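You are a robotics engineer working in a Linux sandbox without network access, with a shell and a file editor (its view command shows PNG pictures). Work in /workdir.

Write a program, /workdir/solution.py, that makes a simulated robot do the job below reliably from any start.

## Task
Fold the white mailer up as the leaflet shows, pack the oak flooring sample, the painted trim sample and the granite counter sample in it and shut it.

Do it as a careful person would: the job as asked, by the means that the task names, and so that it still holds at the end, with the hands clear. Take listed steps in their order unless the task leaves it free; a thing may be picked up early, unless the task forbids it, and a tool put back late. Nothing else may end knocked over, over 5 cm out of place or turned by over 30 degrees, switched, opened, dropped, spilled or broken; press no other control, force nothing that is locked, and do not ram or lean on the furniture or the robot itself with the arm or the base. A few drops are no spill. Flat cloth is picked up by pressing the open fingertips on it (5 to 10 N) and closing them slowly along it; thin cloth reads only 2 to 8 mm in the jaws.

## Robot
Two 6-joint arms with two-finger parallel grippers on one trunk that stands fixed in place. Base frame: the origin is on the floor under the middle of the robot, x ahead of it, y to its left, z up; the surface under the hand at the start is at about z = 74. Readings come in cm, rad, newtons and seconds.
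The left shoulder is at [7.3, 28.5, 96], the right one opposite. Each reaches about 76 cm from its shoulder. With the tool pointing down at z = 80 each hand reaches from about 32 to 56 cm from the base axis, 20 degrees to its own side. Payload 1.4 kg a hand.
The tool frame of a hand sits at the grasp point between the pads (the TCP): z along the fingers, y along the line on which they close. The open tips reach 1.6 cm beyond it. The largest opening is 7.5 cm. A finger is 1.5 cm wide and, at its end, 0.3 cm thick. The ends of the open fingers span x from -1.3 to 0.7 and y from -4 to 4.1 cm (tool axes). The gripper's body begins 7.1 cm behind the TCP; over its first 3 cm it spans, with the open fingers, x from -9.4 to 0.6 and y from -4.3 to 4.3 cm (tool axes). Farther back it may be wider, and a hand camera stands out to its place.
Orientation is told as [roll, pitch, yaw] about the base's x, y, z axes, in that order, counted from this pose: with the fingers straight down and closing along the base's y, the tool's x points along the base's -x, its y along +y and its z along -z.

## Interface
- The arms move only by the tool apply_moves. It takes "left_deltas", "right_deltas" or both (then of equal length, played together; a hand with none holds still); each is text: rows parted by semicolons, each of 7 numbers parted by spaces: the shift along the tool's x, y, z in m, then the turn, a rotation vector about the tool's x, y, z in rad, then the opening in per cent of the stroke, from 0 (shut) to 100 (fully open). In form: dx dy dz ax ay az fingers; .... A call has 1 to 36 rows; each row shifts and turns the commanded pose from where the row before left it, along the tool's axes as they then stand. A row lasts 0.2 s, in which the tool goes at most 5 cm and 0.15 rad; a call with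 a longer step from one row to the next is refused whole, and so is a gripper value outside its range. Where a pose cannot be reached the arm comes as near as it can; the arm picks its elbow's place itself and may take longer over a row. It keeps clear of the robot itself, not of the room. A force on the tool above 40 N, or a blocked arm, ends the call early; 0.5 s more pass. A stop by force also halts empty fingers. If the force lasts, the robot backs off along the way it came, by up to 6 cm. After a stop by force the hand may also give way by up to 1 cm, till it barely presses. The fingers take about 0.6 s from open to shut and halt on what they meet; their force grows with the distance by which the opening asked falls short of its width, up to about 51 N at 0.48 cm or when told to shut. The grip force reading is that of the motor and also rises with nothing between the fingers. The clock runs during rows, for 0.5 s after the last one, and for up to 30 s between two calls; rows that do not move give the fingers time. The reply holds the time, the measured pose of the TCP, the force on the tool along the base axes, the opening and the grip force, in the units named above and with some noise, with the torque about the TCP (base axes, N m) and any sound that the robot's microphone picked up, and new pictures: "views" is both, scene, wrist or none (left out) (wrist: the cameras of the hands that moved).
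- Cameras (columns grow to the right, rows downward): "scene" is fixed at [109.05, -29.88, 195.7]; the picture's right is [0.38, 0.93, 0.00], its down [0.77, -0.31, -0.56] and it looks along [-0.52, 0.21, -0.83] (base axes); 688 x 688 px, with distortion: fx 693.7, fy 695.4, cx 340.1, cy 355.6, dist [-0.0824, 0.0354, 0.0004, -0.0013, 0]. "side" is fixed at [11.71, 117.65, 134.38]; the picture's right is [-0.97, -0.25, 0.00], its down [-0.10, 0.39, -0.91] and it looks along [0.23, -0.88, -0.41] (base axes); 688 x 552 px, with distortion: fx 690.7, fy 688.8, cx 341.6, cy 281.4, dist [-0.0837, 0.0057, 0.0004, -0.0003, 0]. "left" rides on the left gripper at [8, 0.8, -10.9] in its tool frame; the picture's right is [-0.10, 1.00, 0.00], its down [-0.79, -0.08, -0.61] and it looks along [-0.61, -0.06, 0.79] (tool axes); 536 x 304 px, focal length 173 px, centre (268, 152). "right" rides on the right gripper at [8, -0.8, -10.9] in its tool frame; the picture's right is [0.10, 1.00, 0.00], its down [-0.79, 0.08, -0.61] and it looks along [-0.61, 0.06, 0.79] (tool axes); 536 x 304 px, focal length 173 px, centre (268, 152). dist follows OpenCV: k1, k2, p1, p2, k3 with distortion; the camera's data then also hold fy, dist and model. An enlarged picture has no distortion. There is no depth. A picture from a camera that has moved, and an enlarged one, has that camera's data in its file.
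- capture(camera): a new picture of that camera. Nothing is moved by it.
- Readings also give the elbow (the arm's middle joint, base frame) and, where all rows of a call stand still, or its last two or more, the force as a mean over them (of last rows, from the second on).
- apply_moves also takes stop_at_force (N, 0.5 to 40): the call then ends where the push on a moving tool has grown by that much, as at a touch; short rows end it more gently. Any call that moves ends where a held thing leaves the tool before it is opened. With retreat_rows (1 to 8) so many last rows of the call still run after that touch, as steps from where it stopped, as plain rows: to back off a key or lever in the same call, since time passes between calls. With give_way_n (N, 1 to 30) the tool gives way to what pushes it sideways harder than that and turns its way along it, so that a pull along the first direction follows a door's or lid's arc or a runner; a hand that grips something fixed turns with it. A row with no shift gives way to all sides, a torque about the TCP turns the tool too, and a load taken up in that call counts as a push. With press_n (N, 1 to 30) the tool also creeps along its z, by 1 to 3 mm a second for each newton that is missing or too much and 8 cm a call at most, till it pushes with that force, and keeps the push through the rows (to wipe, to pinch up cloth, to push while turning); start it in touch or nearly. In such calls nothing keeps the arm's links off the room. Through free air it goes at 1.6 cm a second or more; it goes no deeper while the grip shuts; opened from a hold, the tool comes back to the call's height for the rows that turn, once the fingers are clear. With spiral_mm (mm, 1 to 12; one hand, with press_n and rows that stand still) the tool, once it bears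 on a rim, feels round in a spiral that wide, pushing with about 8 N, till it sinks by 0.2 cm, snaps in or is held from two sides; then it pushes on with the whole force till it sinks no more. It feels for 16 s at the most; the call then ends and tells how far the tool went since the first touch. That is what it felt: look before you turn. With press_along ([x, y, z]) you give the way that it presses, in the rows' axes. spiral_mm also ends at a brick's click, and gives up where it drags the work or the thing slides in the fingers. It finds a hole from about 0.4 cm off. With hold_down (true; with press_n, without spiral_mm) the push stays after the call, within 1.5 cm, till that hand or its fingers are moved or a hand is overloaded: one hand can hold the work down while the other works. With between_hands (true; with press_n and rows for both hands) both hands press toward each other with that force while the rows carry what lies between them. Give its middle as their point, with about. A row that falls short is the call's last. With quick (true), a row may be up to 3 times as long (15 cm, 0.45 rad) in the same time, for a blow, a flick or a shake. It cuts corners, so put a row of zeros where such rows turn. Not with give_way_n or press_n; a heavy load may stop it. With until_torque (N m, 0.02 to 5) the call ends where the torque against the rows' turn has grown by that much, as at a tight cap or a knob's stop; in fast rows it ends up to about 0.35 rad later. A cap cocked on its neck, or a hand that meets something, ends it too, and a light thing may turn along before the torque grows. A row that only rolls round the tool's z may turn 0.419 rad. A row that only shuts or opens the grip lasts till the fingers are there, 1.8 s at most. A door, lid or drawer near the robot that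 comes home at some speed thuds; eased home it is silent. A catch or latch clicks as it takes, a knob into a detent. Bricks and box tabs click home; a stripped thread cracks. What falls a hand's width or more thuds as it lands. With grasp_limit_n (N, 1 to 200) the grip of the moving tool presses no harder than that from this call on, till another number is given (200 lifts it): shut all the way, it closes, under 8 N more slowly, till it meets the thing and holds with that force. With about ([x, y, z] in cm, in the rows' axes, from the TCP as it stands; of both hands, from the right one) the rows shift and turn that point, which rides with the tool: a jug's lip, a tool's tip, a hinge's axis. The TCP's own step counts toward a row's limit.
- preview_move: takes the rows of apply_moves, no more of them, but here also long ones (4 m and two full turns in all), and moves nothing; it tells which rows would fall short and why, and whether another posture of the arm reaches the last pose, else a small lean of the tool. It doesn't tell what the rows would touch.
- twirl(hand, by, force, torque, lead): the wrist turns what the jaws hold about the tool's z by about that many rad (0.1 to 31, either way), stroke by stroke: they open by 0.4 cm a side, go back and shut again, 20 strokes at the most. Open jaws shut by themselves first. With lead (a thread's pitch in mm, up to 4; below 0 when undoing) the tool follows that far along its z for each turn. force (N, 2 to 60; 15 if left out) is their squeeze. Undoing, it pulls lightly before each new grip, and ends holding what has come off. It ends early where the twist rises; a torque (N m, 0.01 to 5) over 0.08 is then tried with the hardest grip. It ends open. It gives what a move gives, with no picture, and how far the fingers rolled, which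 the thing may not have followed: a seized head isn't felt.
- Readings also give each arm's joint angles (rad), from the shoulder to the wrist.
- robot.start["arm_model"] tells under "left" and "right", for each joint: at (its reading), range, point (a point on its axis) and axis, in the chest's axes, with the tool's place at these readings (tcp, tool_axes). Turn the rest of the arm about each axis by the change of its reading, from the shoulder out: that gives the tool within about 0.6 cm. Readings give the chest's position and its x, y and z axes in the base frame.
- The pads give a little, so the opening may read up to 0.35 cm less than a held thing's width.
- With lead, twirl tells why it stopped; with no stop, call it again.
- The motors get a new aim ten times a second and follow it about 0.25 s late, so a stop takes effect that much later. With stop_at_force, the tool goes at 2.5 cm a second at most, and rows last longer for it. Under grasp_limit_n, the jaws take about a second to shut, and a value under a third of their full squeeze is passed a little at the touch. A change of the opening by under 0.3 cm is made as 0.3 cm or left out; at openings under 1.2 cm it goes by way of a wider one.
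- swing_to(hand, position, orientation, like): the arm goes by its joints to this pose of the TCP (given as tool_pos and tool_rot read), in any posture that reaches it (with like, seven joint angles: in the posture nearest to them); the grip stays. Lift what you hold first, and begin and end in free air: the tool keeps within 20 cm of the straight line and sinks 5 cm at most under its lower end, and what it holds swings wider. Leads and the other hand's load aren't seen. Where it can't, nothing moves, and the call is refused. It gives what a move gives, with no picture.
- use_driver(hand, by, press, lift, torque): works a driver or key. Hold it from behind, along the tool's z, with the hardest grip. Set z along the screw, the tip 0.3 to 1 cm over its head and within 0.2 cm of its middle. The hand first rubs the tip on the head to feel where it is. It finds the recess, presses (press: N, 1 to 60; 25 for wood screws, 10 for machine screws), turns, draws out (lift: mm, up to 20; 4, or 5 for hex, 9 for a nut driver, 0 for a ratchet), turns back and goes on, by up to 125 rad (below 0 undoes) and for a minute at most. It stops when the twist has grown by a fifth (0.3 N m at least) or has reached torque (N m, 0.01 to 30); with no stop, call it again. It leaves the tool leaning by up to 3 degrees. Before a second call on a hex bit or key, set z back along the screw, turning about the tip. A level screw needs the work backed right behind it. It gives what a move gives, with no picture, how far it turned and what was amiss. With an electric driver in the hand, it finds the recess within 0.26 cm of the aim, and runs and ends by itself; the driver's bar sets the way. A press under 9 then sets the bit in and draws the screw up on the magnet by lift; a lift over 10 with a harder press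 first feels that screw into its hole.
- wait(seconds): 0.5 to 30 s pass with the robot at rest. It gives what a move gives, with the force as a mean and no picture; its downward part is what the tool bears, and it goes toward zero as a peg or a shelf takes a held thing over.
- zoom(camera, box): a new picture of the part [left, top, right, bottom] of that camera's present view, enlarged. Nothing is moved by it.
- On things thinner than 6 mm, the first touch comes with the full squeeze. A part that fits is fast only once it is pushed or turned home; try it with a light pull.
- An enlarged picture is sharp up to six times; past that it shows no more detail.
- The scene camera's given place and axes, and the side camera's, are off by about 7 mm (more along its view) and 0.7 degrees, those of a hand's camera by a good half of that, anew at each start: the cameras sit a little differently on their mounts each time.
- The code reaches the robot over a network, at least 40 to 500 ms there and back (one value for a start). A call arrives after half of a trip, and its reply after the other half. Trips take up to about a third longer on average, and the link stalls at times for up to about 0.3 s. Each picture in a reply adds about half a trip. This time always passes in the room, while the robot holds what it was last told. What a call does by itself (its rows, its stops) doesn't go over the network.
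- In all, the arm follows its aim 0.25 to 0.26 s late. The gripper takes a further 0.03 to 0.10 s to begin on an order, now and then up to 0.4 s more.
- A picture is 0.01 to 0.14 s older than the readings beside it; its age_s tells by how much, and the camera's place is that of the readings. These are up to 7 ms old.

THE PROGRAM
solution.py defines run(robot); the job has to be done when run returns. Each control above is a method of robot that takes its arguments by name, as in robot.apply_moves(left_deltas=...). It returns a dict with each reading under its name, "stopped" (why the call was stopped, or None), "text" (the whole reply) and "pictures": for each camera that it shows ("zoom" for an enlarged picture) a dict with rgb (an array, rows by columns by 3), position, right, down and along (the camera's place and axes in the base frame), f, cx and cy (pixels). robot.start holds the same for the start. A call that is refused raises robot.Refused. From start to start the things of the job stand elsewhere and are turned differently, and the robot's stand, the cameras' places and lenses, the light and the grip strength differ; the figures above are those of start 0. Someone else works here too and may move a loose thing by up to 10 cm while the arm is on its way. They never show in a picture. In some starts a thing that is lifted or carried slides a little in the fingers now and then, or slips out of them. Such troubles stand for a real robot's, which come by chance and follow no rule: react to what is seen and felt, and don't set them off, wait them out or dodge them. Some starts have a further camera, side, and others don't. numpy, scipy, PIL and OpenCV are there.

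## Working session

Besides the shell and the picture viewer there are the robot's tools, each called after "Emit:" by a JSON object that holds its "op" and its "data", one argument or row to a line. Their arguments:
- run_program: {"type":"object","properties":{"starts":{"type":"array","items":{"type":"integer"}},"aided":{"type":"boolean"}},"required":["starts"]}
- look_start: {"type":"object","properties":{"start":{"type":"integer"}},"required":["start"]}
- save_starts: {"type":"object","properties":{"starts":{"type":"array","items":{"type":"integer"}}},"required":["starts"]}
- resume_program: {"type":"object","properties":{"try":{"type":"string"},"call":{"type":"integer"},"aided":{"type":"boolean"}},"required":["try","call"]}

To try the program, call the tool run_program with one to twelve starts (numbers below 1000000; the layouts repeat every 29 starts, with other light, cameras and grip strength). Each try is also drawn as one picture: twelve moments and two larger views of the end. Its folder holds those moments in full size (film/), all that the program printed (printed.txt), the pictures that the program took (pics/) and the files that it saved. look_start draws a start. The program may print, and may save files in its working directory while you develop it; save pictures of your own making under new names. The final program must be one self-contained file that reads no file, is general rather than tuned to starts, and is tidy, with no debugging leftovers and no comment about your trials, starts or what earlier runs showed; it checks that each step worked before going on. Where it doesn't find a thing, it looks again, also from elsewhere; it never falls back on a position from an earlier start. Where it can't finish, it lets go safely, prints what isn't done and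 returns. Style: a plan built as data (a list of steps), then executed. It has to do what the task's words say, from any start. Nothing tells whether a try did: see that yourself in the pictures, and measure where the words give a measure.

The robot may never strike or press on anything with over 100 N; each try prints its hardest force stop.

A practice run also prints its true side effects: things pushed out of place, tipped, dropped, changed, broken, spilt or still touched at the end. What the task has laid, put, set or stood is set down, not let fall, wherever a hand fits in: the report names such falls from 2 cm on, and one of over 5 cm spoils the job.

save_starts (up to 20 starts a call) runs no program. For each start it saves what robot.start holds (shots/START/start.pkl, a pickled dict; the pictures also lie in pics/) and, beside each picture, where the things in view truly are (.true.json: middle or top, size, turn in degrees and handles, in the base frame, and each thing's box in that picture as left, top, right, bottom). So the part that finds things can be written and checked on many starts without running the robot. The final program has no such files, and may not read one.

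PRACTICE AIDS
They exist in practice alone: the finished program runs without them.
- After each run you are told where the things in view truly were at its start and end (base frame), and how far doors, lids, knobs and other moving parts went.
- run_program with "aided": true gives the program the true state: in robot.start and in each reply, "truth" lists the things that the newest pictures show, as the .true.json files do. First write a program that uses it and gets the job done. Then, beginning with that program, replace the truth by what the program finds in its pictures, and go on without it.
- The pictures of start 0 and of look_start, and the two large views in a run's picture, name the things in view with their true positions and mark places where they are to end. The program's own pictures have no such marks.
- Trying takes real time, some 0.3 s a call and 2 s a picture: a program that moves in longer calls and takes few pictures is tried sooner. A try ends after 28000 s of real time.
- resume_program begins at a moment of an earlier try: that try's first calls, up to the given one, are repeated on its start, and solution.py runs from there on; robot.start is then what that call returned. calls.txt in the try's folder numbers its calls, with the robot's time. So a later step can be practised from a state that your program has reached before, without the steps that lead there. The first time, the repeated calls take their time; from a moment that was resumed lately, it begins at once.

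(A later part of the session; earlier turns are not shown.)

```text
truly, at the end (base frame, cm): white mailer middle [36.0, -4.5, 74.1], turned -100.0 degrees; oak flooring sample middle [37.1, -4.3, 75.1], turned -101.0 degrees; white mailer inside top [36.4, -4.6, 74.3], turned -100.0 degrees; painted trim sample middle [36.4, -5.3, 76.7], turned 82.0 degrees; granite counter sample middle [36.4, -4.7, 78.3], turned 82.0 degrees; white mailer right wall top middle [34.4, -13.4, 81.3], turned to 89.2 degrees (shut 90.0, open 0.0); white mailer left front ear middle [34.6, 4.9, 77.6], turned to 89.5 degrees (shut 90.0, open 0.0); white mailer left wall top middle [37.6, 4.4, 81.3], turned to 89.1 degrees (shut 90.0, open 0.0); white mailer right outer wall middle [34.4, -13.7, 77.7], turned to 89.6 degrees (shut 90.0, open 0.0); white mailer right front ear middle [31.4, -12.8, 77.6], turned to 89.5 degrees (shut 90.0, open 0.0); white mailer right inner wall middle [34.5, -13.0, 77.8], turned to 90.3 degrees (shut 90.0, open 0.0); white mailer right back ear middle [37.3, -13.9, 77.5], turned to 89.5 degrees (shut 90.0, open 0.0); white mailer left outer wall middle [37.6, 4.7, 77.7], turned to 89.6 degrees (shut 90.0, open 0.0); white mailer right lid wing middle [34.8, -12.5, 78.4], turned to 93.4 degrees (shut 90.0, open 0.0); white mailer left inner wall middle [37.5, 4.0, 77.8], turned to 90.3 degrees (shut 90.0, open 0.0); white mailer left lid wing middle [37.6, 3.3, 78.4], turned to 94.6 degrees (shut 90.0, open 0.0)
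truly, parts that move: white mailer left outer wall turns from 90 (shut) to 0 (open) degrees: -0 at the start, -0 to 90.4 on the way, 89.6 at the end; white mailer left wall top turns from 90 (shut) to 0 (open) degrees: 0 at the start, 0 to 90.9 on the way, 89.1 at the end; white mailer left inner wall turns from 90 (shut) to 0 (open) degrees: 0 at the start, 0 to 129.7 on the way, 90.3 at the end; white mailer left front ear turns from 90 (shut) to 0 (open) degrees: -0 at the start, -74.2 to 90 on the way, 89.5 at the end; white mailer left back ear turns from 90 (shut) to 0 (open) degrees: 0 at the start, 0 to 91.7 on the way, 89.5 at the end; white mailer right front ear turns from 90 (shut) to 0 (open) degrees: -0 at the start, -74.2 to 90 on the way, 89.5 at the end; white mailer right wall top turns from 90 (shut) to 0 (open) degrees: 0 at the start, 0 to 90.5 on the way, 89.2 at the end; white mailer right outer wall turns from 90 (shut) to 0 (open) degrees: -0 at the start, -0.5 to 90.4 on the way, 89.6 at the end
The mailer is folded, packed and shut.

start 262: the program ran to its end; ended at 662 s after 405 calls; force stops 0; side effects: none; picture: runs/076_start262/film.png
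truly, at the start (base frame, cm): white mailer middle [27.4, -9.0, 74.1], turned -66.0 degrees; oak flooring sample middle [46.3, 24.0, 74.8], turned -123.0 degrees; white mailer inside top [27.7, -8.8, 74.3], turned -66.0 degrees; painted trim sample middle [50.2, -25.7, 74.8], turned -15.0 degrees; granite counter sample middle [32.2, -36.4, 74.8], turned 12.0 degrees; white mailer left back ear middle [30.9, 5.0, 74.1], turned to 0.0 degrees (shut 90.0, open 0.0); white mailer left outer wall middle [22.2, 2.9, 74.1], turned to -0.0 degrees (shut 90.0, open 0.0); white mailer left wall top middle [20.7, 6.4, 74.1], turned to 0.0 degrees (shut 90.0, open 0.0); white mailer left inner wall middle [19.1, 9.9, 74.1], turned to 0.0 degrees (shut 90.0, open 0.0); white mailer back wall middle [35.6, -5.4, 74.1], turned to -0.0 degrees (shut 90.0, open 0.0); white mailer left lid wing middle [39.3, 8.0, 74.1], turned to 0.0 degrees (shut 90.0, open 0.0); white mailer left front ear middle [14.7, -2.0, 74.1], turned to -0.0 degrees (shut 90.0, open 0.0); white mailer lid middle [43.6, -1.9, 74.1], turned to -0.0 degrees (shut 90.0, open 0.0); white mailer front wall middle [19.2, -12.5, 74.1], turned to 0.0 degrees (shut 90.0, open 0.0); white mailer right wall top middle [34.1, -24.3, 74.1], turned to 0.0 degrees (shut 90.0, open 0.0); white mailer right outer wall middle [32.5, -20.8, 74.1], turned to -0.0 degrees (shut 90.0, open 0.0)
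truly, at the end (base frame, cm): white mailer middle [39.3, 1.0, 74.1], turned -93.0 degrees; oak flooring sample middle [40.0, 1.2, 75.1], turned 88.0 degrees; white mailer inside top [39.7, 1.0, 74.3], turned -93.0 degrees; painted trim sample middle [39.8, 2.0, 76.7], turned 88.0 degrees; granite counter sample middle [39.7, 1.3, 78.3], turned 88.0 degrees; white mailer right wall top middle [38.9, -8.0, 81.3], turned to 90.0 degrees (shut 90.0, open 0.0); white mailer left wall top middle [39.7, 10.0, 81.3], turned to 89.9 degrees (shut 90.0, open 0.0); white mailer left front ear middle [36.7, 10.1, 77.6], turned to 89.5 degrees (shut 90.0, open 0.0); white mailer right front ear middle [35.8, -7.9, 77.6], turned to 89.5 degrees (shut 90.0, open 0.0); white mailer right outer wall middle [38.9, -8.4, 77.7], turned to 89.6 degrees (shut 90.0, open 0.0); white mailer left outer wall middle [39.7, 10.3, 77.7], turned to 89.6 degrees (shut 90.0, open 0.0); white mailer right inner wall middle [38.9, -7.6, 77.8], turned to 89.4 degrees (shut 90.0, open 0.0); white mailer left inner wall middle [39.7, 9.6, 77.8], turned to 89.5 degrees (shut 90.0, open 0.0); white mailer right lid wing middle [39.1, -7.0, 78.4], turned to 94.1 degrees (shut 90.0, open 0.0); white mailer left lid wing middle [39.9, 9.1, 78.4], turned to 91.5 degrees (shut 90.0, open 0.0); white mailer right back ear middle [41.8, -8.2, 77.5], turned to 89.5 degrees (shut 90.0, open 0.0)
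truly, parts that move: white mailer left back ear turns from 90 (shut) to 0 (open) degrees: 0 at the start, 0 to 90.6 on the way, 89.5 at the end; white mailer left outer wall turns from 90 (shut) to 0 (open) degrees: -0 at the start, -0 to 90.3 on the way, 89.6 at the end; white mailer left wall top turns from 90 (shut) to 0 (open) degrees: 0 at the start, 0 to 98.9 on the way, 89.9 at the end; white mailer left inner wall turns from 90 (shut) to 0 (open) degrees: 0 at the start, 0 to 106.2 on the way, 89.5 at the end; white mailer back wall turns from 90 (shut) to 0 (open) degrees: -0 at the start, -0.1 to 91.1 on the way, 91 at the end; white mailer left lid wing turns from 90 (shut) to 0 (open) degrees: 0 at the start, -1.5 to 172 on the way, 91.5 at the end; white mailer left front ear turns from 90 (shut) to 0 (open) degrees: -0 at the start, -69.8 to 90 on the way, 89.5 at the end; white mailer lid turns from 90 (shut) to 0 (open) degrees: -0 at the start, -2.9 to 91.5 on the way, 91.5 at the end
The mailer is folded, packed and shut.

start 263: the program ran to its end; ended at 560 s after 389 calls; force stops 0; side effects: none; picture: runs/076_start263/film.png
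truly, at the start (base frame, cm): white mailer middle [28.7, -6.6, 74.1], turned -86.0 degrees; oak flooring sample middle [36.5, 26.0, 74.8], turned -110.0 degrees; white mailer inside top [29.1, -6.6, 74.3], turned -86.0 degrees; painted trim sample middle [53.6, -32.1, 74.8], turned 125.0 degrees; granite counter sample middle [46.9, -44.0, 74.8], turned -121.0 degrees; white mailer left outer wall middle [27.8, 6.3, 74.1], turned to -0.0 degrees (shut 90.0, open 0.0); white mailer left wall top middle [27.6, 10.1, 74.1], turned to 0.0 degrees (shut 90.0, open 0.0); white mailer left front ear middle [19.1, 4.2, 74.1], turned to -0.0 degrees (shut 90.0, open 0.0); white mailer left back ear middle [36.7, 5.4, 74.1], turned to 0.0 degrees (shut 90.0, open 0.0); white mailer left inner wall middle [27.3, 14.0, 74.1], turned to 0.0 degrees (shut 90.0, open 0.0); white mailer front wall middle [19.8, -7.2, 74.1], turned to 0.0 degrees (shut 90.0, open 0.0); white mailer back wall middle [37.6, -6.0, 74.1], turned to -0.0 degrees (shut 90.0, open 0.0); white mailer right inner wall middle [30.1, -27.2, 74.1], turned to 0.0 degrees (shut 90.0, open 0.0); white mailer left lid wing middle [45.6, 5.4, 74.1], turned to 0.0 degrees (shut 90.0, open 0.0); white mailer right wall top middle [29.8, -23.4, 74.1], turned to 0.0 degrees (shut 90.0, open 0.0); white mailer right outer wall middle [29.5, -19.5, 74.1], turned to -0.0 degrees (shut 90.0, open 0.0)
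truly, at the end (base frame, cm): white mailer middle [37.6, -4.7, 74.1], turned -94.0 degrees; oak flooring sample middle [38.2, -4.3, 75.1], turned 90.0 degrees; white mailer inside top [38.0, -4.7, 74.3], turned -94.0 degrees; painted trim sample middle [38.1, -4.3, 76.7], turned -92.0 degrees; granite counter sample middle [38.2, -5.2, 78.3], turned -96.0 degrees; white mailer right wall top middle [37.0, -13.7, 81.3], turned to 88.1 degrees (shut 90.0, open 0.0); white mailer right front ear middle [34.0, -13.5, 77.6], turned to 89.5 degrees (shut 90.0, open 0.0); white mailer left wall top middle [38.2, 4.3, 81.3], turned to 89.0 degrees (shut 90.0, open 0.0); white mailer left front ear middle [35.1, 4.5, 77.6], turned to 89.5 degrees (shut 90.0, open 0.0); white mailer right outer wall middle [37.0, -14.0, 77.7], turned to 89.6 degrees (shut 90.0, open 0.0); white mailer right inner wall middle [37.0, -13.3, 77.8], turned to 91.3 degrees (shut 90.0, open 0.0); white mailer left outer wall middle [38.2, 4.7, 77.7], turned to 89.6 degrees (shut 90.0, open 0.0); white mailer right lid wing middle [37.3, -12.7, 78.4], turned to 92.9 degrees (shut 90.0, open 0.0); white mailer right back ear middle [39.9, -13.9, 77.5], turned to 89.5 degrees (shut 90.0, open 0.0); white mailer left inner wall middle [38.2, 3.9, 77.8], turned to 90.4 degrees (shut 90.0, open 0.0); white mailer left lid wing middle [38.3, 3.2, 78.4], turned to 95.6 degrees (shut 90.0, open 0.0)
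truly, parts that move: white mailer left outer wall turns from 90 (shut) to 0 (open) degrees: -0 at the start, -0 to 90.4 on the way, 89.6 at the end; white mailer left wall top turns from 90 (shut) to 0 (open) degrees: 0 at the start, 0 to 90.3 on the way, 89 at the end; white mailer left front ear turns from 90 (shut) to 0 (open) degrees: -0 at the start, -71.3 to 90.4 on the way, 89.5 at the end; white mailer left back ear turns from 90 (shut) to 0 (open) degrees: 0 at the start, 0 to 90 on the way, 89.5 at the end; white mailer left inner wall turns from 90 (shut) to 0 (open) degrees: 0 at the start, 0 to 129.6 on the way, 90.4 at the end; white mailer front wall turns from 90 (shut) to 0 (open) degrees: 0 at the start, 0 to 159.2 on the way, 89.3 at the end; white mailer back wall turns from 90 (shut) to 0 (open) degrees: -0 at the start, -0.1 to 91.1 on the way, 91 at the end; white mailer right inner wall turns from 90 (shut) to 0 (open) degrees: 0 at the start, 0 to 129 on the way, 91.3 at the end
The mailer is folded, packed and shut.

start 264: the program ran to its end; ended at 685 s after 401 calls; force stops 0; side effects: none; picture: runs/076_start264/film.png
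truly, at the start (base frame, cm): white mailer middle [29.7, 3.5, 74.1], turned -92.0 degrees; oak flooring sample middle [41.1, 31.3, 74.8], turned -123.0 degrees; white mailer inside top [30.1, 3.4, 74.3], turned -92.0 degrees; painted trim sample middle [37.7, -40.0, 74.8], turned -87.0 degrees; granite counter sample middle [48.5, -20.7, 74.8], turned 174.0 degrees; white mailer back wall middle [38.6, 3.1, 74.1], turned to -0.0 degrees (shut 90.0, open 0.0); white mailer left outer wall middle [30.2, 16.4, 74.1], turned to -0.0 degrees (shut 90.0, open 0.0); white mailer left back ear middle [39.0, 14.5, 74.1], turned to 0.0 degrees (shut 90.0, open 0.0); white mailer right wall top middle [29.0, -13.3, 74.1], turned to 0.0 degrees (shut 90.0, open 0.0); white mailer front wall middle [20.8, 3.8, 74.1], turned to 0.0 degrees (shut 90.0, open 0.0); white mailer left wall top middle [30.4, 20.2, 74.1], turned to 0.0 degrees (shut 90.0, open 0.0); white mailer right inner wall middle [28.8, -17.1, 74.1], turned to 0.0 degrees (shut 90.0, open 0.0); white mailer right outer wall middle [29.2, -9.4, 74.1], turned to -0.0 degrees (shut 90.0, open 0.0); white mailer left front ear middle [21.4, 15.2, 74.1], turned to -0.0 degrees (shut 90.0, open 0.0); white mailer right back ear middle [38.0, -8.3, 74.1], turned to 0.0 degrees (shut 90.0, open 0.0); white mailer lid middle [47.4, 2.7, 74.1], turned to -0.0 degrees (shut 90.0, open 0.0)
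truly, at the end (base frame, cm): white mailer middle [38.4, 0.6, 74.1], turned -94.0 degrees; oak flooring sample middle [39.1, 0.7, 75.1], turned 84.0 degrees; white mailer inside top [38.8, 0.5, 74.3], turned -94.0 degrees; painted trim sample middle [38.7, 0.6, 76.7], turned 85.0 degrees; granite counter sample middle [38.7, 0.6, 78.3], turned -97.0 degrees; white mailer right wall top middle [37.7, -8.4, 81.3], turned to 89.2 degrees (shut 90.0, open 0.0); white mailer left wall top middle [39.1, 9.6, 81.3], turned to 84.1 degrees (shut 90.0, open 0.0); white mailer left front ear middle [36.0, 9.8, 77.6], turned to 89.5 degrees (shut 90.0, open 0.0); white mailer right front ear middle [34.7, -8.2, 77.6], turned to 89.5 degrees (shut 90.0, open 0.0); white mailer right outer wall middle [37.7, -8.8, 77.7], turned to 89.6 degrees (shut 90.0, open 0.0); white mailer left outer wall middle [39.1, 9.9, 77.7], turned to 89.6 degrees (shut 90.0, open 0.0); white mailer left inner wall middle [39.1, 9.2, 77.8], turned to 95.3 degrees (shut 90.0, open 0.0); white mailer right inner wall middle [37.7, -8.0, 77.8], turned to 90.2 degrees (shut 90.0, open 0.0); white mailer left lid wing middle [39.2, 8.6, 78.4], turned to 93.5 degrees (shut 90.0, open 0.0); white mailer right lid wing middle [38.0, -7.3, 78.4], turned to 96.1 degrees (shut 90.0, open 0.0); white mailer right back ear middle [40.6, -8.6, 77.5], turned to 89.5 degrees (shut 90.0, open 0.0)
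truly, parts that move: white mailer back wall turns from 90 (shut) to 0 (open) degrees: -0 at the start, -0.1 to 91.1 on the way, 91 at the end; white mailer left outer wall turns from 90 (shut) to 0 (open) degrees: -0 at the start, -0 to 90.4 on the way, 89.6 at the end; white mailer left back ear turns from 90 (shut) to 0 (open) degrees: 0 at the start, 0 to 90.6 on the way, 89.5 at the end; white mailer right wall top turns from 90 (shut) to 0 (open) degrees: 0 at the start, 0 to 98.2 on the way, 89.2 at the end; white mailer front wall turns from 90 (shut) to 0 (open) degrees: 0 at the start, 0 to 159.8 on the way, 89.3 at the end; white mailer left wall top turns from 90 (shut) to 0 (open) degrees: 0 at the start, 0 to 85.6 on the way, 84.1 at the end; white mailer right inner wall turns from 90 (shut) to 0 (open) degrees: 0 at the start, 0 to 106.7 on the way, 90.2 at the end; white mailer right outer wall turns from 90 (shut) to 0 (open) degrees: -0 at the start, -3.1 to 90.3 on the way, 89.6 at the end
The mailer is folded, packed and shut.

start 265: the program ran to its end; ended at 477 s after 373 calls; force stops 0; side effects: none; picture: runs/076_start265/film.png
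truly, at the start (base frame, cm): white mailer middle [31.4, -7.4, 74.1], turned -97.0 degrees; oak flooring sample middle [32.7, 26.5, 74.8], turned -154.0 degrees; white mailer inside top [31.8, -7.4, 74.3], turned -97.0 degrees; painted trim sample middle [50.1, -46.2, 74.8], turned -136.0 degrees; granite counter sample middle [27.5, -42.5, 74.8], turned 122.0 degrees; white mailer right inner wall middle [28.9, -27.9, 74.1], turned to 0.0 degrees (shut 90.0, open 0.0); white mailer left front ear middle [24.0, 5.0, 74.1], turned to -0.0 degrees (shut 90.0, open 0.0); white mailer right wall top middle [29.4, -24.1, 74.1], turned to 0.0 degrees (shut 90.0, open 0.0); white mailer left outer wall middle [32.9, 5.4, 74.1], turned to -0.0 degrees (shut 90.0, open 0.0); white mailer front wall middle [22.5, -6.3, 74.1], turned to 0.0 degrees (shut 90.0, open 0.0); white mailer left wall top middle [33.4, 9.3, 74.1], turned to 0.0 degrees (shut 90.0, open 0.0); white mailer right outer wall middle [29.9, -20.2, 74.1], turned to -0.0 degrees (shut 90.0, open 0.0); white mailer left inner wall middle [33.9, 13.1, 74.1], turned to 0.0 degrees (shut 90.0, open 0.0); white mailer right front ear middle [21.3, -17.7, 74.1], turned to -0.0 degrees (shut 90.0, open 0.0); white mailer left back ear middle [41.5, 2.9, 74.1], turned to 0.0 degrees (shut 90.0, open 0.0); white mailer right back ear middle [38.8, -19.8, 74.1], turned to 0.0 degrees (shut 90.0, open 0.0)
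truly, at the end (base frame, cm): white mailer middle [37.2, -3.2, 74.1], turned -91.0 degrees; oak flooring sample middle [37.7, -3.0, 75.1], turned 88.0 degrees; white mailer inside top [37.6, -3.2, 74.3], turned -91.0 degrees; painted trim sample middle [37.3, -3.8, 76.7], turned -90.0 degrees; granite counter sample middle [37.1, -3.4, 78.3], turned -91.0 degrees; white mailer right wall top middle [37.0, -12.2, 81.3], turned to 89.9 degrees (shut 90.0, open 0.0); white mailer left wall top middle [37.4, 5.8, 81.3], turned to 86.3 degrees (shut 90.0, open 0.0); white mailer left front ear middle [34.3, 5.8, 77.6], turned to 89.5 degrees (shut 90.0, open 0.0); white mailer right front ear middle [34.0, -12.2, 77.6], turned to 89.5 degrees (shut 90.0, open 0.0); white mailer right outer wall middle [37.0, -12.6, 77.7], turned to 89.6 degrees (shut 90.0, open 0.0); white mailer left outer wall middle [37.4, 6.1, 77.7], turned to 89.6 degrees (shut 90.0, open 0.0); white mailer right inner wall middle [37.0, -11.9, 77.8], turned to 89.6 degrees (shut 90.0, open 0.0); white mailer left inner wall middle [37.4, 5.4, 77.8], turned to 93.2 degrees (shut 90.0, open 0.0); white mailer right lid wing middle [37.2, -11.3, 78.4], turned to 92.7 degrees (shut 90.0, open 0.0); white mailer left lid wing middle [37.5, 4.7, 78.4], turned to 95.9 degrees (shut 90.0, open 0.0); white mailer right back ear middle [40.0, -12.3, 77.5], turned to 89.5 degrees (shut 90.0, open 0.0)
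truly, parts that move: white mailer right inner wall turns from 90 (shut) to 0 (open) degrees: 0 at the start, 0 to 110.8 on the way, 89.6 at the end; white mailer left front ear turns from 90 (shut) to 0 (open) degrees: -0 at the start, -72 to 90.1 on the way, 89.5 at the end; white mailer right wall top turns from 90 (shut) to 0 (open) degrees: 0 at the start, 0 to 98.2 on the way, 89.9 at the end; white mailer left outer wall turns from 90 (shut) to 0 (open) degrees: -0 at the start, -0 to 90.4 on the way, 89.6 at the end; white mailer front wall turns from 90 (shut) to 0 (open) degrees: 0 at the start, 0 to 159.4 on the way, 89.3 at the end; white mailer left wall top turns from 90 (shut) to 0 (open) degrees: 0 at the start, 0 to 87.7 on the way, 86.3 at the end; white mailer right outer wall turns from 90 (shut) to 0 (open) degrees: -0 at the start, -3.3 to 90.3 on the way, 89.6 at the end; white mailer left inner wall turns from 90 (shut) to 0 (open) degrees: 0 at the start, 0 to 133.8 on the way, 93.2 at the end
The mailer is folded, packed and shut.

start 266: the program ran to its end; ended at 542 s after 379 calls; force stops 0; side effects: none; picture: runs/076_start266/film.png
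truly, at the start (base frame, cm): white mailer middle [41.1, -4.9, 74.1], turned -109.0 degrees; oak flooring sample middle [59.5, 29.6, 74.8], turned 101.0 degrees; white mailer inside top [41.5, -5.0, 74.3], turned -109.0 degrees; painted trim sample middle [56.8, -31.6, 74.8], turned 44.0 degrees; granite counter sample middle [40.5, -33.6, 74.8], turned 28.0 degrees; white mailer left front ear middle [36.5, 8.7, 74.1], turned to -0.0 degrees (shut 90.0, open 0.0); white mailer front wall middle [32.7, -2.0, 74.1], turned to -0.0 degrees (shut 90.0, open 0.0); white mailer left outer wall middle [45.4, 7.3, 74.1], turned to -0.0 degrees (shut 90.0, open 0.0); white mailer left wall top middle [46.6, 10.9, 74.1], turned to 0.0 degrees (shut 90.0, open 0.0); white mailer right front ear middle [29.1, -12.8, 74.1], turned to -0.0 degrees (shut 90.0, open 0.0); white mailer left inner wall middle [47.9, 14.6, 74.1], turned to 0.0 degrees (shut 90.0, open 0.0); white mailer right outer wall middle [36.9, -17.1, 74.1], turned to -0.0 degrees (shut 90.0, open 0.0); white mailer left back ear middle [53.2, 3.0, 74.1], turned to 0.0 degrees (shut 90.0, open 0.0); white mailer right inner wall middle [34.4, -24.4, 74.1], turned to 0.0 degrees (shut 90.0, open 0.0); white mailer back wall middle [49.6, -7.9, 74.1], turned to -0.0 degrees (shut 90.0, open 0.0); white mailer right wall top middle [35.6, -20.8, 74.1], turned to 0.0 degrees (shut 90.0, open 0.0)
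truly, at the end (base frame, cm): white mailer middle [39.8, 0.0, 74.1], turned -94.0 degrees; oak flooring sample middle [40.7, -0.1, 75.1], turned 87.0 degrees; white mailer inside top [40.2, 0.0, 74.3], turned -94.0 degrees; painted trim sample middle [40.3, 0.3, 76.7], turned 85.0 degrees; granite counter sample middle [39.7, -0.2, 78.3], turned 87.0 degrees; white mailer right wall top middle [39.1, -9.0, 81.3], turned to 89.1 degrees (shut 90.0, open 0.0); white mailer left wall top middle [40.4, 9.0, 81.3], turned to 83.7 degrees (shut 90.0, open 0.0); white mailer right front ear middle [36.1, -8.8, 77.6], turned to 89.5 degrees (shut 90.0, open 0.0); white mailer left front ear middle [37.4, 9.2, 77.6], turned to 89.5 degrees (shut 90.0, open 0.0); white mailer right outer wall middle [39.1, -9.3, 77.7], turned to 89.6 degrees (shut 90.0, open 0.0); white mailer right inner wall middle [39.2, -8.6, 77.8], turned to 90.3 degrees (shut 90.0, open 0.0); white mailer left outer wall middle [40.4, 9.3, 77.7], turned to 89.6 degrees (shut 90.0, open 0.0); white mailer right lid wing middle [39.4, -8.1, 78.4], turned to 92.3 degrees (shut 90.0, open 0.0); white mailer left inner wall middle [40.4, 8.6, 77.8], turned to 95.7 degrees (shut 90.0, open 0.0); white mailer right back ear middle [42.1, -9.2, 77.5], turned to 89.5 degrees (shut 90.0, open 0.0); white mailer left lid wing middle [40.5, 8.0, 78.4], turned to 94.1 degrees (shut 90.0, open 0.0)
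truly, parts that move: white mailer left front ear turns from 90 (shut) to 0 (open) degrees: -0 at the start, -46.6 to 90 on the way, 89.5 at the end; white mailer front wall turns from 90 (shut) to 0 (open) degrees: -0 at the start, -0 to 152 on the way, 89.3 at the end; white mailer left outer wall turns from 90 (shut) to 0 (open) degrees: -0 at the start, -0 to 90.4 on the way, 89.6 at the end; white mailer left wall top turns from 90 (shut) to 0 (open) degrees: 0 at the start, 0 to 85.1 on the way, 83.7 at the end; white mailer right front ear turns from 90 (shut) to 0 (open) degrees: -0 at the start, -46.6 to 90 on the way, 89.5 at the end; white mailer left inner wall turns from 90 (shut) to 0 (open) degrees: 0 at the start, 0 to 133.4 on the way, 95.7 at the end; white mailer right outer wall turns from 90 (shut) to 0 (open) degrees: -0 at the start, -4.6 to 90.4 on the way, 89.6 at the end; white mailer left back ear turns from 90 (shut) to 0 (open) degrees: 0 at the start, 0 to 90.3 on the way, 89.5 at the end
The mailer is folded, packed and shut.

start 267: the program ran to its end; ended at 643 s after 394 calls; force stops 0; side effects: none; picture: runs/076_start267/film.png
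truly, at the start (base frame, cm): white mailer middle [46.6, -1.5, 74.1], turned -125.0 degrees; oak flooring sample middle [53.6, 33.5, 74.8], turned -72.0 degrees; white mailer inside top [46.9, -1.7, 74.3], turned -125.0 degrees; painted trim sample middle [53.8, -38.3, 74.8], turned 93.0 degrees; granite counter sample middle [33.0, -34.3, 74.8], turned -163.0 degrees; white mailer right inner wall middle [34.9, -18.4, 74.1], turned to 0.0 degrees (shut 90.0, open 0.0); white mailer right wall top middle [37.0, -15.3, 74.1], turned to 0.0 degrees (shut 90.0, open 0.0); white mailer right outer wall middle [39.3, -12.1, 74.1], turned to -0.0 degrees (shut 90.0, open 0.0); white mailer right back ear middle [47.4, -15.9, 74.1], turned to 0.0 degrees (shut 90.0, open 0.0); white mailer right front ear middle [32.9, -5.8, 74.1], turned to -0.0 degrees (shut 90.0, open 0.0); white mailer front wall middle [39.3, 3.6, 74.1], turned to 0.0 degrees (shut 90.0, open 0.0); white mailer right lid wing middle [55.0, -20.5, 74.1], turned to 0.0 degrees (shut 90.0, open 0.0); white mailer back wall middle [54.0, -6.6, 74.1], turned to -0.0 degrees (shut 90.0, open 0.0); white mailer left front ear middle [45.9, 12.9, 74.1], turned to -0.0 degrees (shut 90.0, open 0.0); white mailer lid middle [61.2, -11.6, 74.1], turned to -0.0 degrees (shut 90.0, open 0.0); white mailer left outer wall middle [54.0, 9.1, 74.1], turned to -0.0 degrees (shut 90.0, open 0.0)
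truly, at the end (base frame, cm): white mailer middle [38.0, 0.1, 74.1], turned -93.0 degrees; oak flooring sample middle [38.9, 0.9, 75.1], turned -93.0 degrees; white mailer inside top [38.4, 0.1, 74.3], turned -93.0 degrees; painted trim sample middle [38.4, 0.4, 76.7], turned -94.0 degrees; granite counter sample middle [38.4, 0.0, 78.3], turned -91.0 degrees; white mailer left wall top middle [38.5, 9.1, 81.3], turned to 89.7 degrees (shut 90.0, open 0.0); white mailer right wall top middle [37.5, -8.9, 81.3], turned to 88.3 degrees (shut 90.0, open 0.0); white mailer left front ear middle [35.4, 9.3, 77.6], turned to 89.5 degrees (shut 90.0, open 0.0); white mailer right front ear middle [34.5, -8.7, 77.6], turned to 89.5 degrees (shut 90.0, open 0.0); white mailer left outer wall middle [38.5, 9.4, 77.7], turned to 89.6 degrees (shut 90.0, open 0.0); white mailer right outer wall middle [37.5, -9.2, 77.7], turned to 89.6 degrees (shut 90.0, open 0.0); white mailer left inner wall middle [38.4, 8.7, 77.8], turned to 89.7 degrees (shut 90.0, open 0.0); white mailer right inner wall middle [37.6, -8.5, 77.8], turned to 91.1 degrees (shut 90.0, open 0.0); white mailer left lid wing middle [38.6, 8.1, 78.4], turned to 93.3 degrees (shut 90.0, open 0.0); white mailer right lid wing middle [37.8, -7.9, 78.4], turned to 93.9 degrees (shut 90.0, open 0.0); white mailer right back ear middle [40.5, -9.0, 77.5], turned to 89.5 degrees (shut 90.0, open 0.0)
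truly, parts that move: white mailer right inner wall turns from 90 (shut) to 0 (open) degrees: 0 at the start, 0 to 130.5 on the way, 91.1 at the end; white mailer right wall top turns from 90 (shut) to 0 (open) degrees: 0 at the start, 0 to 89.6 on the way, 88.3 at the end; white mailer right outer wall turns from 90 (shut) to 0 (open) degrees: -0 at the start, -2.6 to 90.4 on the way, 89.6 at the end; white mailer right back ear turns from 90 (shut) to 0 (open) degrees: 0 at the start, 0 to 91.5 on the way, 89.5 at the end; white mailer right front ear turns from 90 (shut) to 0 (open) degrees: -0 at the start, -73 to 90.1 on the way, 89.5 at the end; white mailer front wall turns from 90 (shut) to 0 (open) degrees: 0 at the start, 0 to 159.7 on the way, 89.3 at the end; white mailer right lid wing turns from 90 (shut) to 0 (open) degrees: 0 at the start, -1.5 to 172 on the way, 93.9 at the end; white mailer back wall turns from 90 (shut) to 0 (open) degrees: -0 at the start, -0.2 to 91.1 on the way, 91 at the end
The mailer is folded, packed and shut.
```

View /workdir/runs/076_start258/film.png

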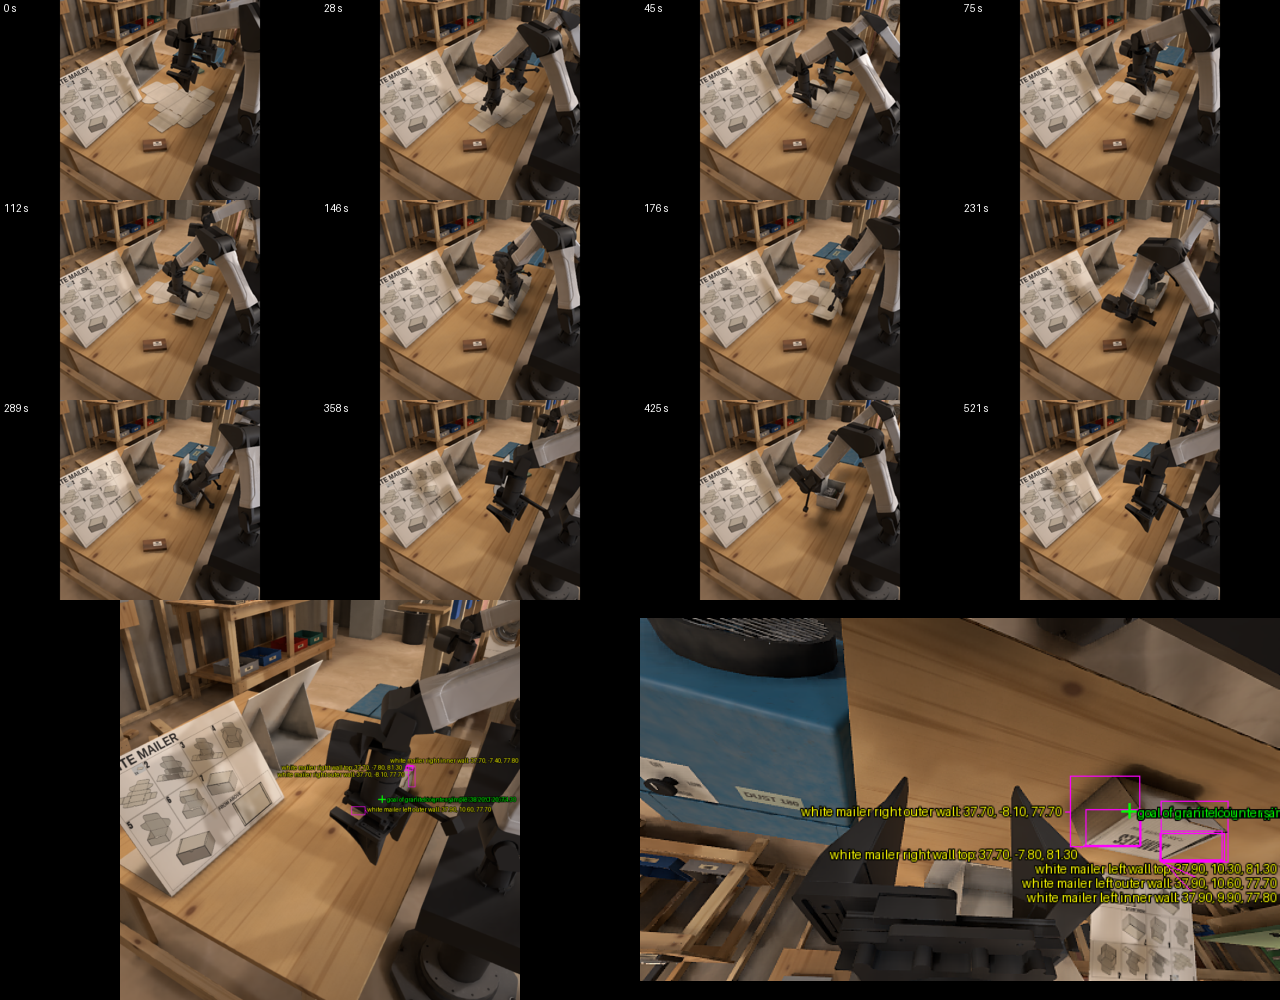

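```bash
cd /workdir; ls runs/076_start258 runs/076_start258/film | head -40; sed -n '1,6p;300,304p' runs/076_start258/calls.txt | cut -c1-200; grep -c . runs/076_start258/calls.txt; grep -il "left the tool\|thud" runs/076_start*/*.txt
```

```text
runs/076_start258:
calls.txt
film
film.png
pics
printed.txt
solution.py

runs/076_start258/film:
00_0s.png
01_28s.png
02_45s.png
03_75s.png
04_112s.png
05_146s.png
06_176s.png
07_231s.png
08_289s.png
09_358s.png
10_425s.png
11_521s.png
1 2.6 s apply_moves
2 2.7 s capture
3 2.8 s capture
4 2.9 s zoom
5 6.6 s apply_moves
6 6.7 s capture
300 382.4 s apply_moves
301 384.2 s apply_moves
302 384.2 s capture
303 384.3 s capture
304 384.4 s zoom
411
```

```bash
cd /workdir; python3 - <<'E'
import glob,cv2,numpy as np
ims=[]
for d in sorted(glob.glob('runs/076_start*')):
    p=sorted(glob.glob(d+'/pics/*zoom*.png'))[-1]; im=cv2.resize(cv2.imread(p),(330,330)); cv2.putText(im,d[-3:],(4,20),0,0.7,(0,255,255),2); ims.append(im)
cv2.imwrite('pics/ends_076.png',np.vstack([np.hstack(ims[i:i+4]) for i in range(0,12,4)]))
E
for d in runs/076_start*; do echo ${d: -3} $(grep preview $d/calls.txt | cut -d' ' -f1 | tr '\n' ' '); done; grep -n "preview_move\|\.allows(" solution.py | cut -c1-150
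```

```text
256 191 217
257 180 209 276 278
258 189 214 261 263 274 276
259 188 214
260 188 217
261 15 190 216 260 262 307 309
262 214 243
263 195 224
264 210 239
265 180 209
266 174 203
267 175 208 234 236
329:        return "fall short" not in self.robot.preview_move(**{arm.name + "_deltas": rows})["text"]
1650:        hardest = next((force for force in (27, 25, 23, 21) if self.rig.allows(side, *press(0, force + 1))), 19)
1938:                            if self.rig.allows(side, free._replace(position=arm.pose()[0] + away)))
```

View /workdir/pics/ends_076.png

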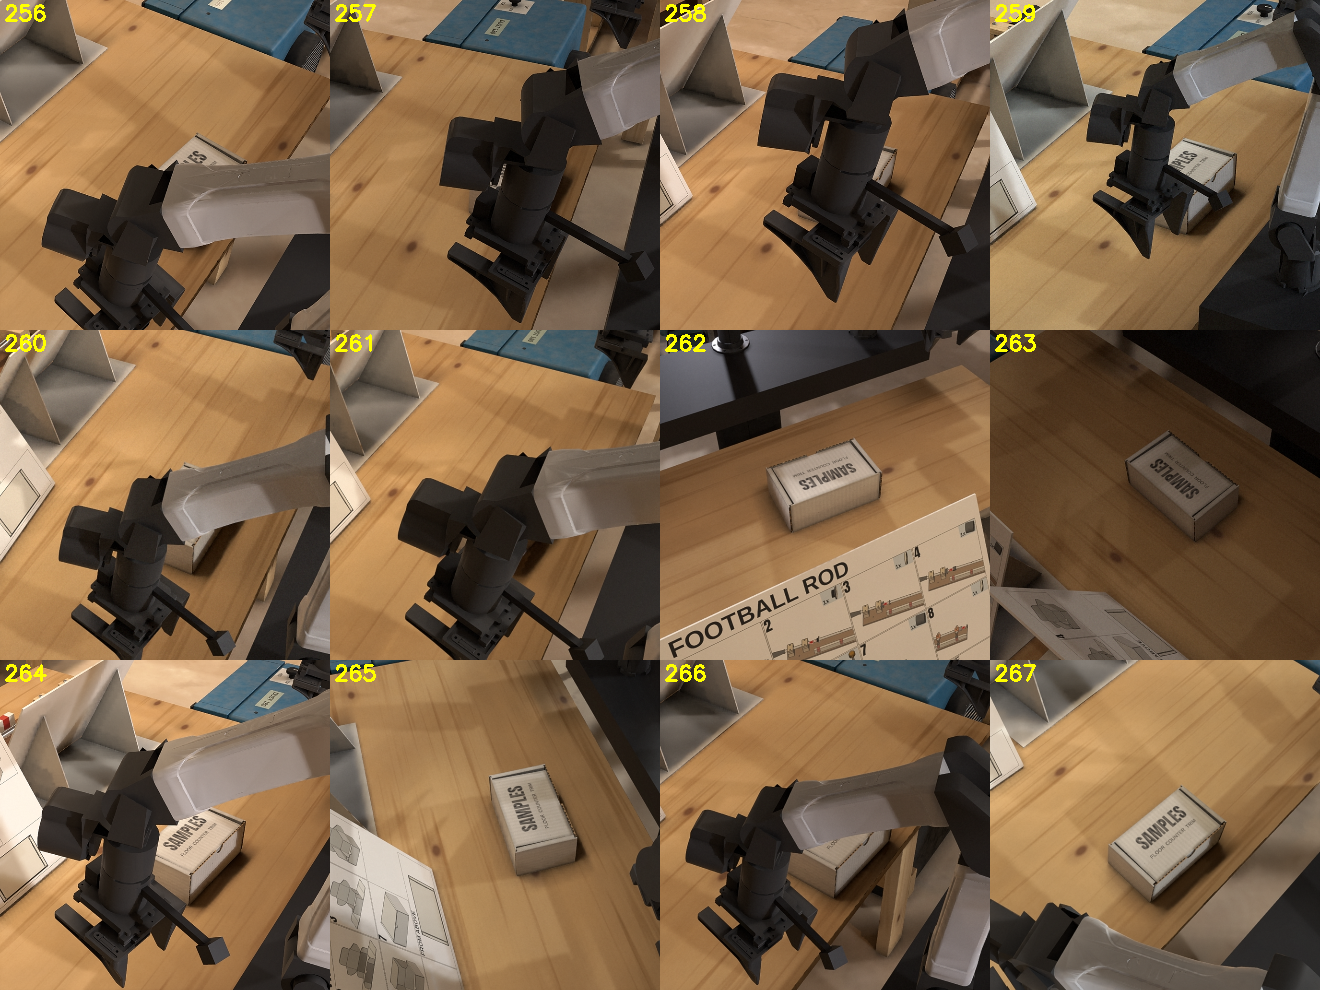

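```bash
cd /workdir; ls runs/076_start258/pics | sed -n '1,12p' | tr '\n' ' '; echo; sed -n '246,282p' runs/076_start258/calls.txt | awk '{printf "%s:%s:%s ", $1,$2,substr($4,1,3)}'; echo; sed -n '262,284p' runs/076_start257/calls.txt | awk '{printf "%s:%s:%s ", $1,$2,substr($4,1,3)}'; echo; sed -n '1,20p;248,266p;292,312p' runs/076_start261/calls.txt | awk '{printf "%s:%s:%s ", $1,$2,substr($4,1,3)}'; echo; sed -n '220,240p' runs/076_start267/calls.txt | awk '{printf "%s:%s:%s ", $1,$2,substr($4,1,3)}'; python3 - <<'E'
import glob,cv2,numpy as np
ims=[]
for d in sorted(glob.glob('runs/076_start*')):
    p=sorted(glob.glob(d+'/pics/*left*.png'))[-1]; im=cv2.resize(cv2.imread(p),(402,228)); cv2.putText(im,d[-3:],(4,20),0,0.7,(0,255,255),2); ims.append(im)
cv2.imwrite('pics/ends_076b.png',np.vstack([np.hstack(ims[i:i+3]) for i in range(0,12,3)]))
E
```

```text
000_left.json 000_left.png 000_right.json 000_right.png 000_scene.json 000_scene.png 000_side.json 000_side.png 002_left.json 002_left.png 003_right.json 003_right.png 
246:319.8:app 247:321.0:app 248:322.7:app 249:324.7:app 250:324.8:cap 251:324.9:cap 252:325.0:zoo 253:327.1:app 254:330.6:app 255:332.9:app 256:332.9:cap 257:333.0:cap 258:333.1:zoo 259:336.6:app 260:338.5:app 261:338.5:pre 262:340.3:app 263:340.4:pre 264:342.3:app 265:342.4:cap 266:342.5:cap 267:342.6:zoo 268:344.9:app 269:347.1:app 270:347.1:cap 271:347.2:cap 272:347.3:zoo 273:351.1:app 274:351.1:pre 275:352.9:app 276:353.0:pre 277:354.9:app 278:355.0:cap 279:355.1:cap 280:355.2:zoo 281:357.5:app 282:359.7:app 
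262:374.9:app 263:376.7:app 264:378.6:app 265:378.7:cap 266:378.9:cap 267:379.1:zoo 268:381.4:app 269:384.8:app 270:388.1:app 271:388.2:cap 272:388.4:cap 273:388.6:zoo 274:392.3:app 275:393.8:app 276:393.9:pre 277:395.8:app 278:396.0:pre 279:398.3:app 280:398.4:cap 281:398.6:cap 282:398.7:zoo 283:402.2:app 284:405.4:app 
1:3.0:app 2:3.0:cap 3:3.1:cap 4:3.2:zoo 5:6.8:app 6:6.8:cap 7:6.9:cap 8:7.0:zoo 9:10.7:app 10:10.7:cap 11:10.8:cap 12:10.9:zoo 13:14.6:app 14:16.4:app 15:16.5:pre 16:18.4:app 17:18.5:cap 18:18.6:cap 19:18.6:zoo 20:20.7:app 248:323.4:app 249:323.4:cap 250:323.5:cap 251:323.6:zoo 252:325.7:app 253:329.1:app 254:331.3:app 255:331.3:cap 256:331.4:cap 257:331.5:zoo 258:335.2:app 259:337.2:app 260:337.3:pre 261:339.0:app 262:339.1:pre 263:341.1:app 264:341.1:cap 265:341.2:cap 266:341.3:zoo 292:378.1:app 293:385.4:app 294:385.4:cap 295:385.5:cap 296:385.6:zoo 297:386.9:app 298:389.5:app 299:390.4:app 300:391.6:app 301:393.3:app 302:394.7:app 303:394.8:cap 304:394.8:cap 305:394.9:zoo 306:397.1:app 307:397.1:pre 308:398.9:app 309:398.9:pre 310:400.9:app 311:400.9:cap 312:401.0:cap 
220:368.9:cap 221:369.3:cap 222:369.8:zoo 223:372.7:app 224:375.3:app 225:375.6:cap 226:376.1:cap 227:376.6:zoo 228:380.0:app 229:383.1:app 230:383.4:cap 231:383.9:cap 232:384.4:zoo 233:388.7:app 234:389.0:pre 235:391.4:app 236:391.8:pre 237:393.8:app 238:394.1:cap 239:394.7:cap 240:395.2:zoo 
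```

View /workdir/pics/ends_076b.png

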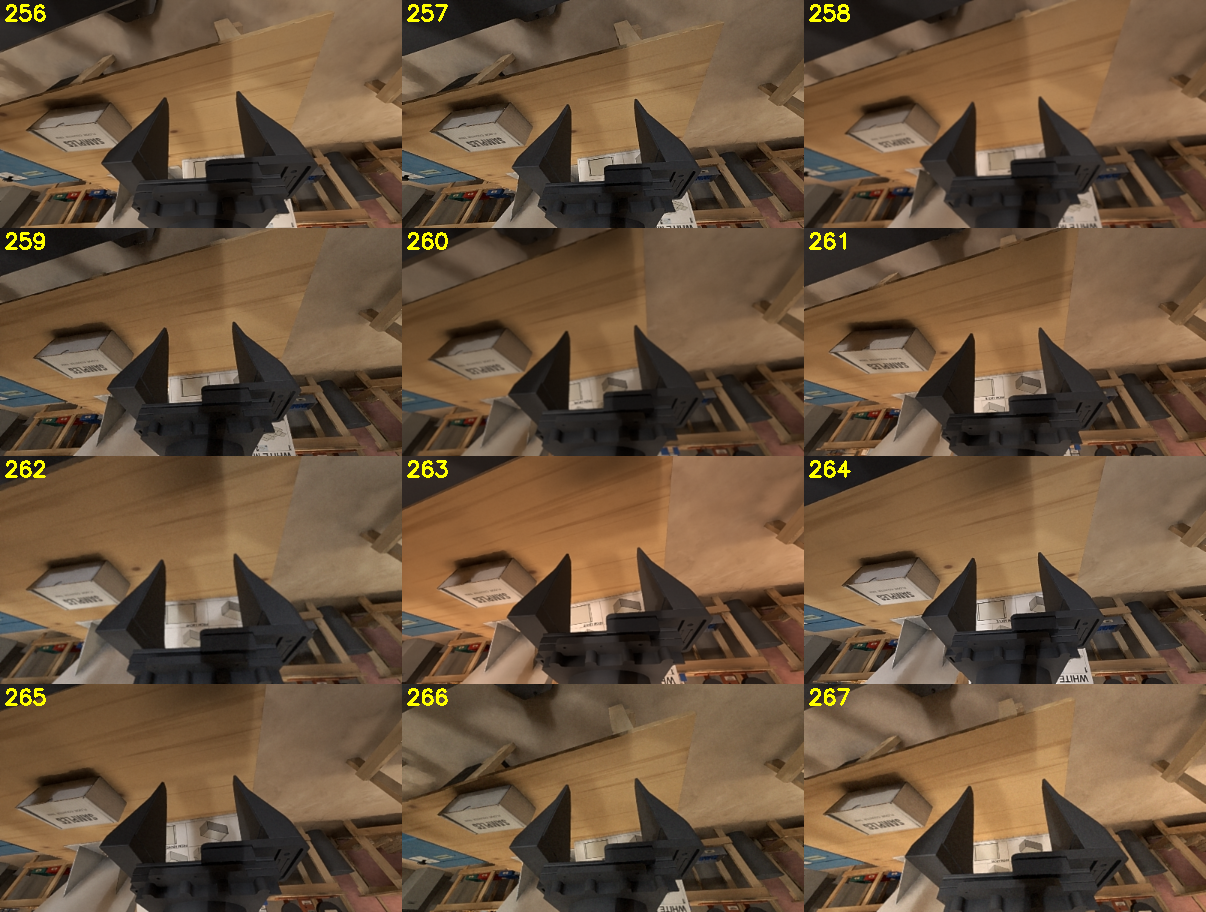

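```bash
cd /workdir; ls -la solution.py bak/final_075.py; cmp solution.py bak/final_075.py && echo same; python3 -m py_compile solution.py && echo ok; wc -l solution.py; ls runs | tail -15
```

```text
-rw-r--r-- 1 agent agent 107290 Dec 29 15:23 bak/final_075.py
-rw-r--r-- 1 agent agent 107290 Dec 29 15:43 solution.py
same
ok
1990 solution.py
075_start253
075_start254
075_start255
076_start256
076_start257
076_start258
076_start259
076_start260
076_start261
076_start262
076_start263
076_start264
076_start265
076_start266
076_start267
```

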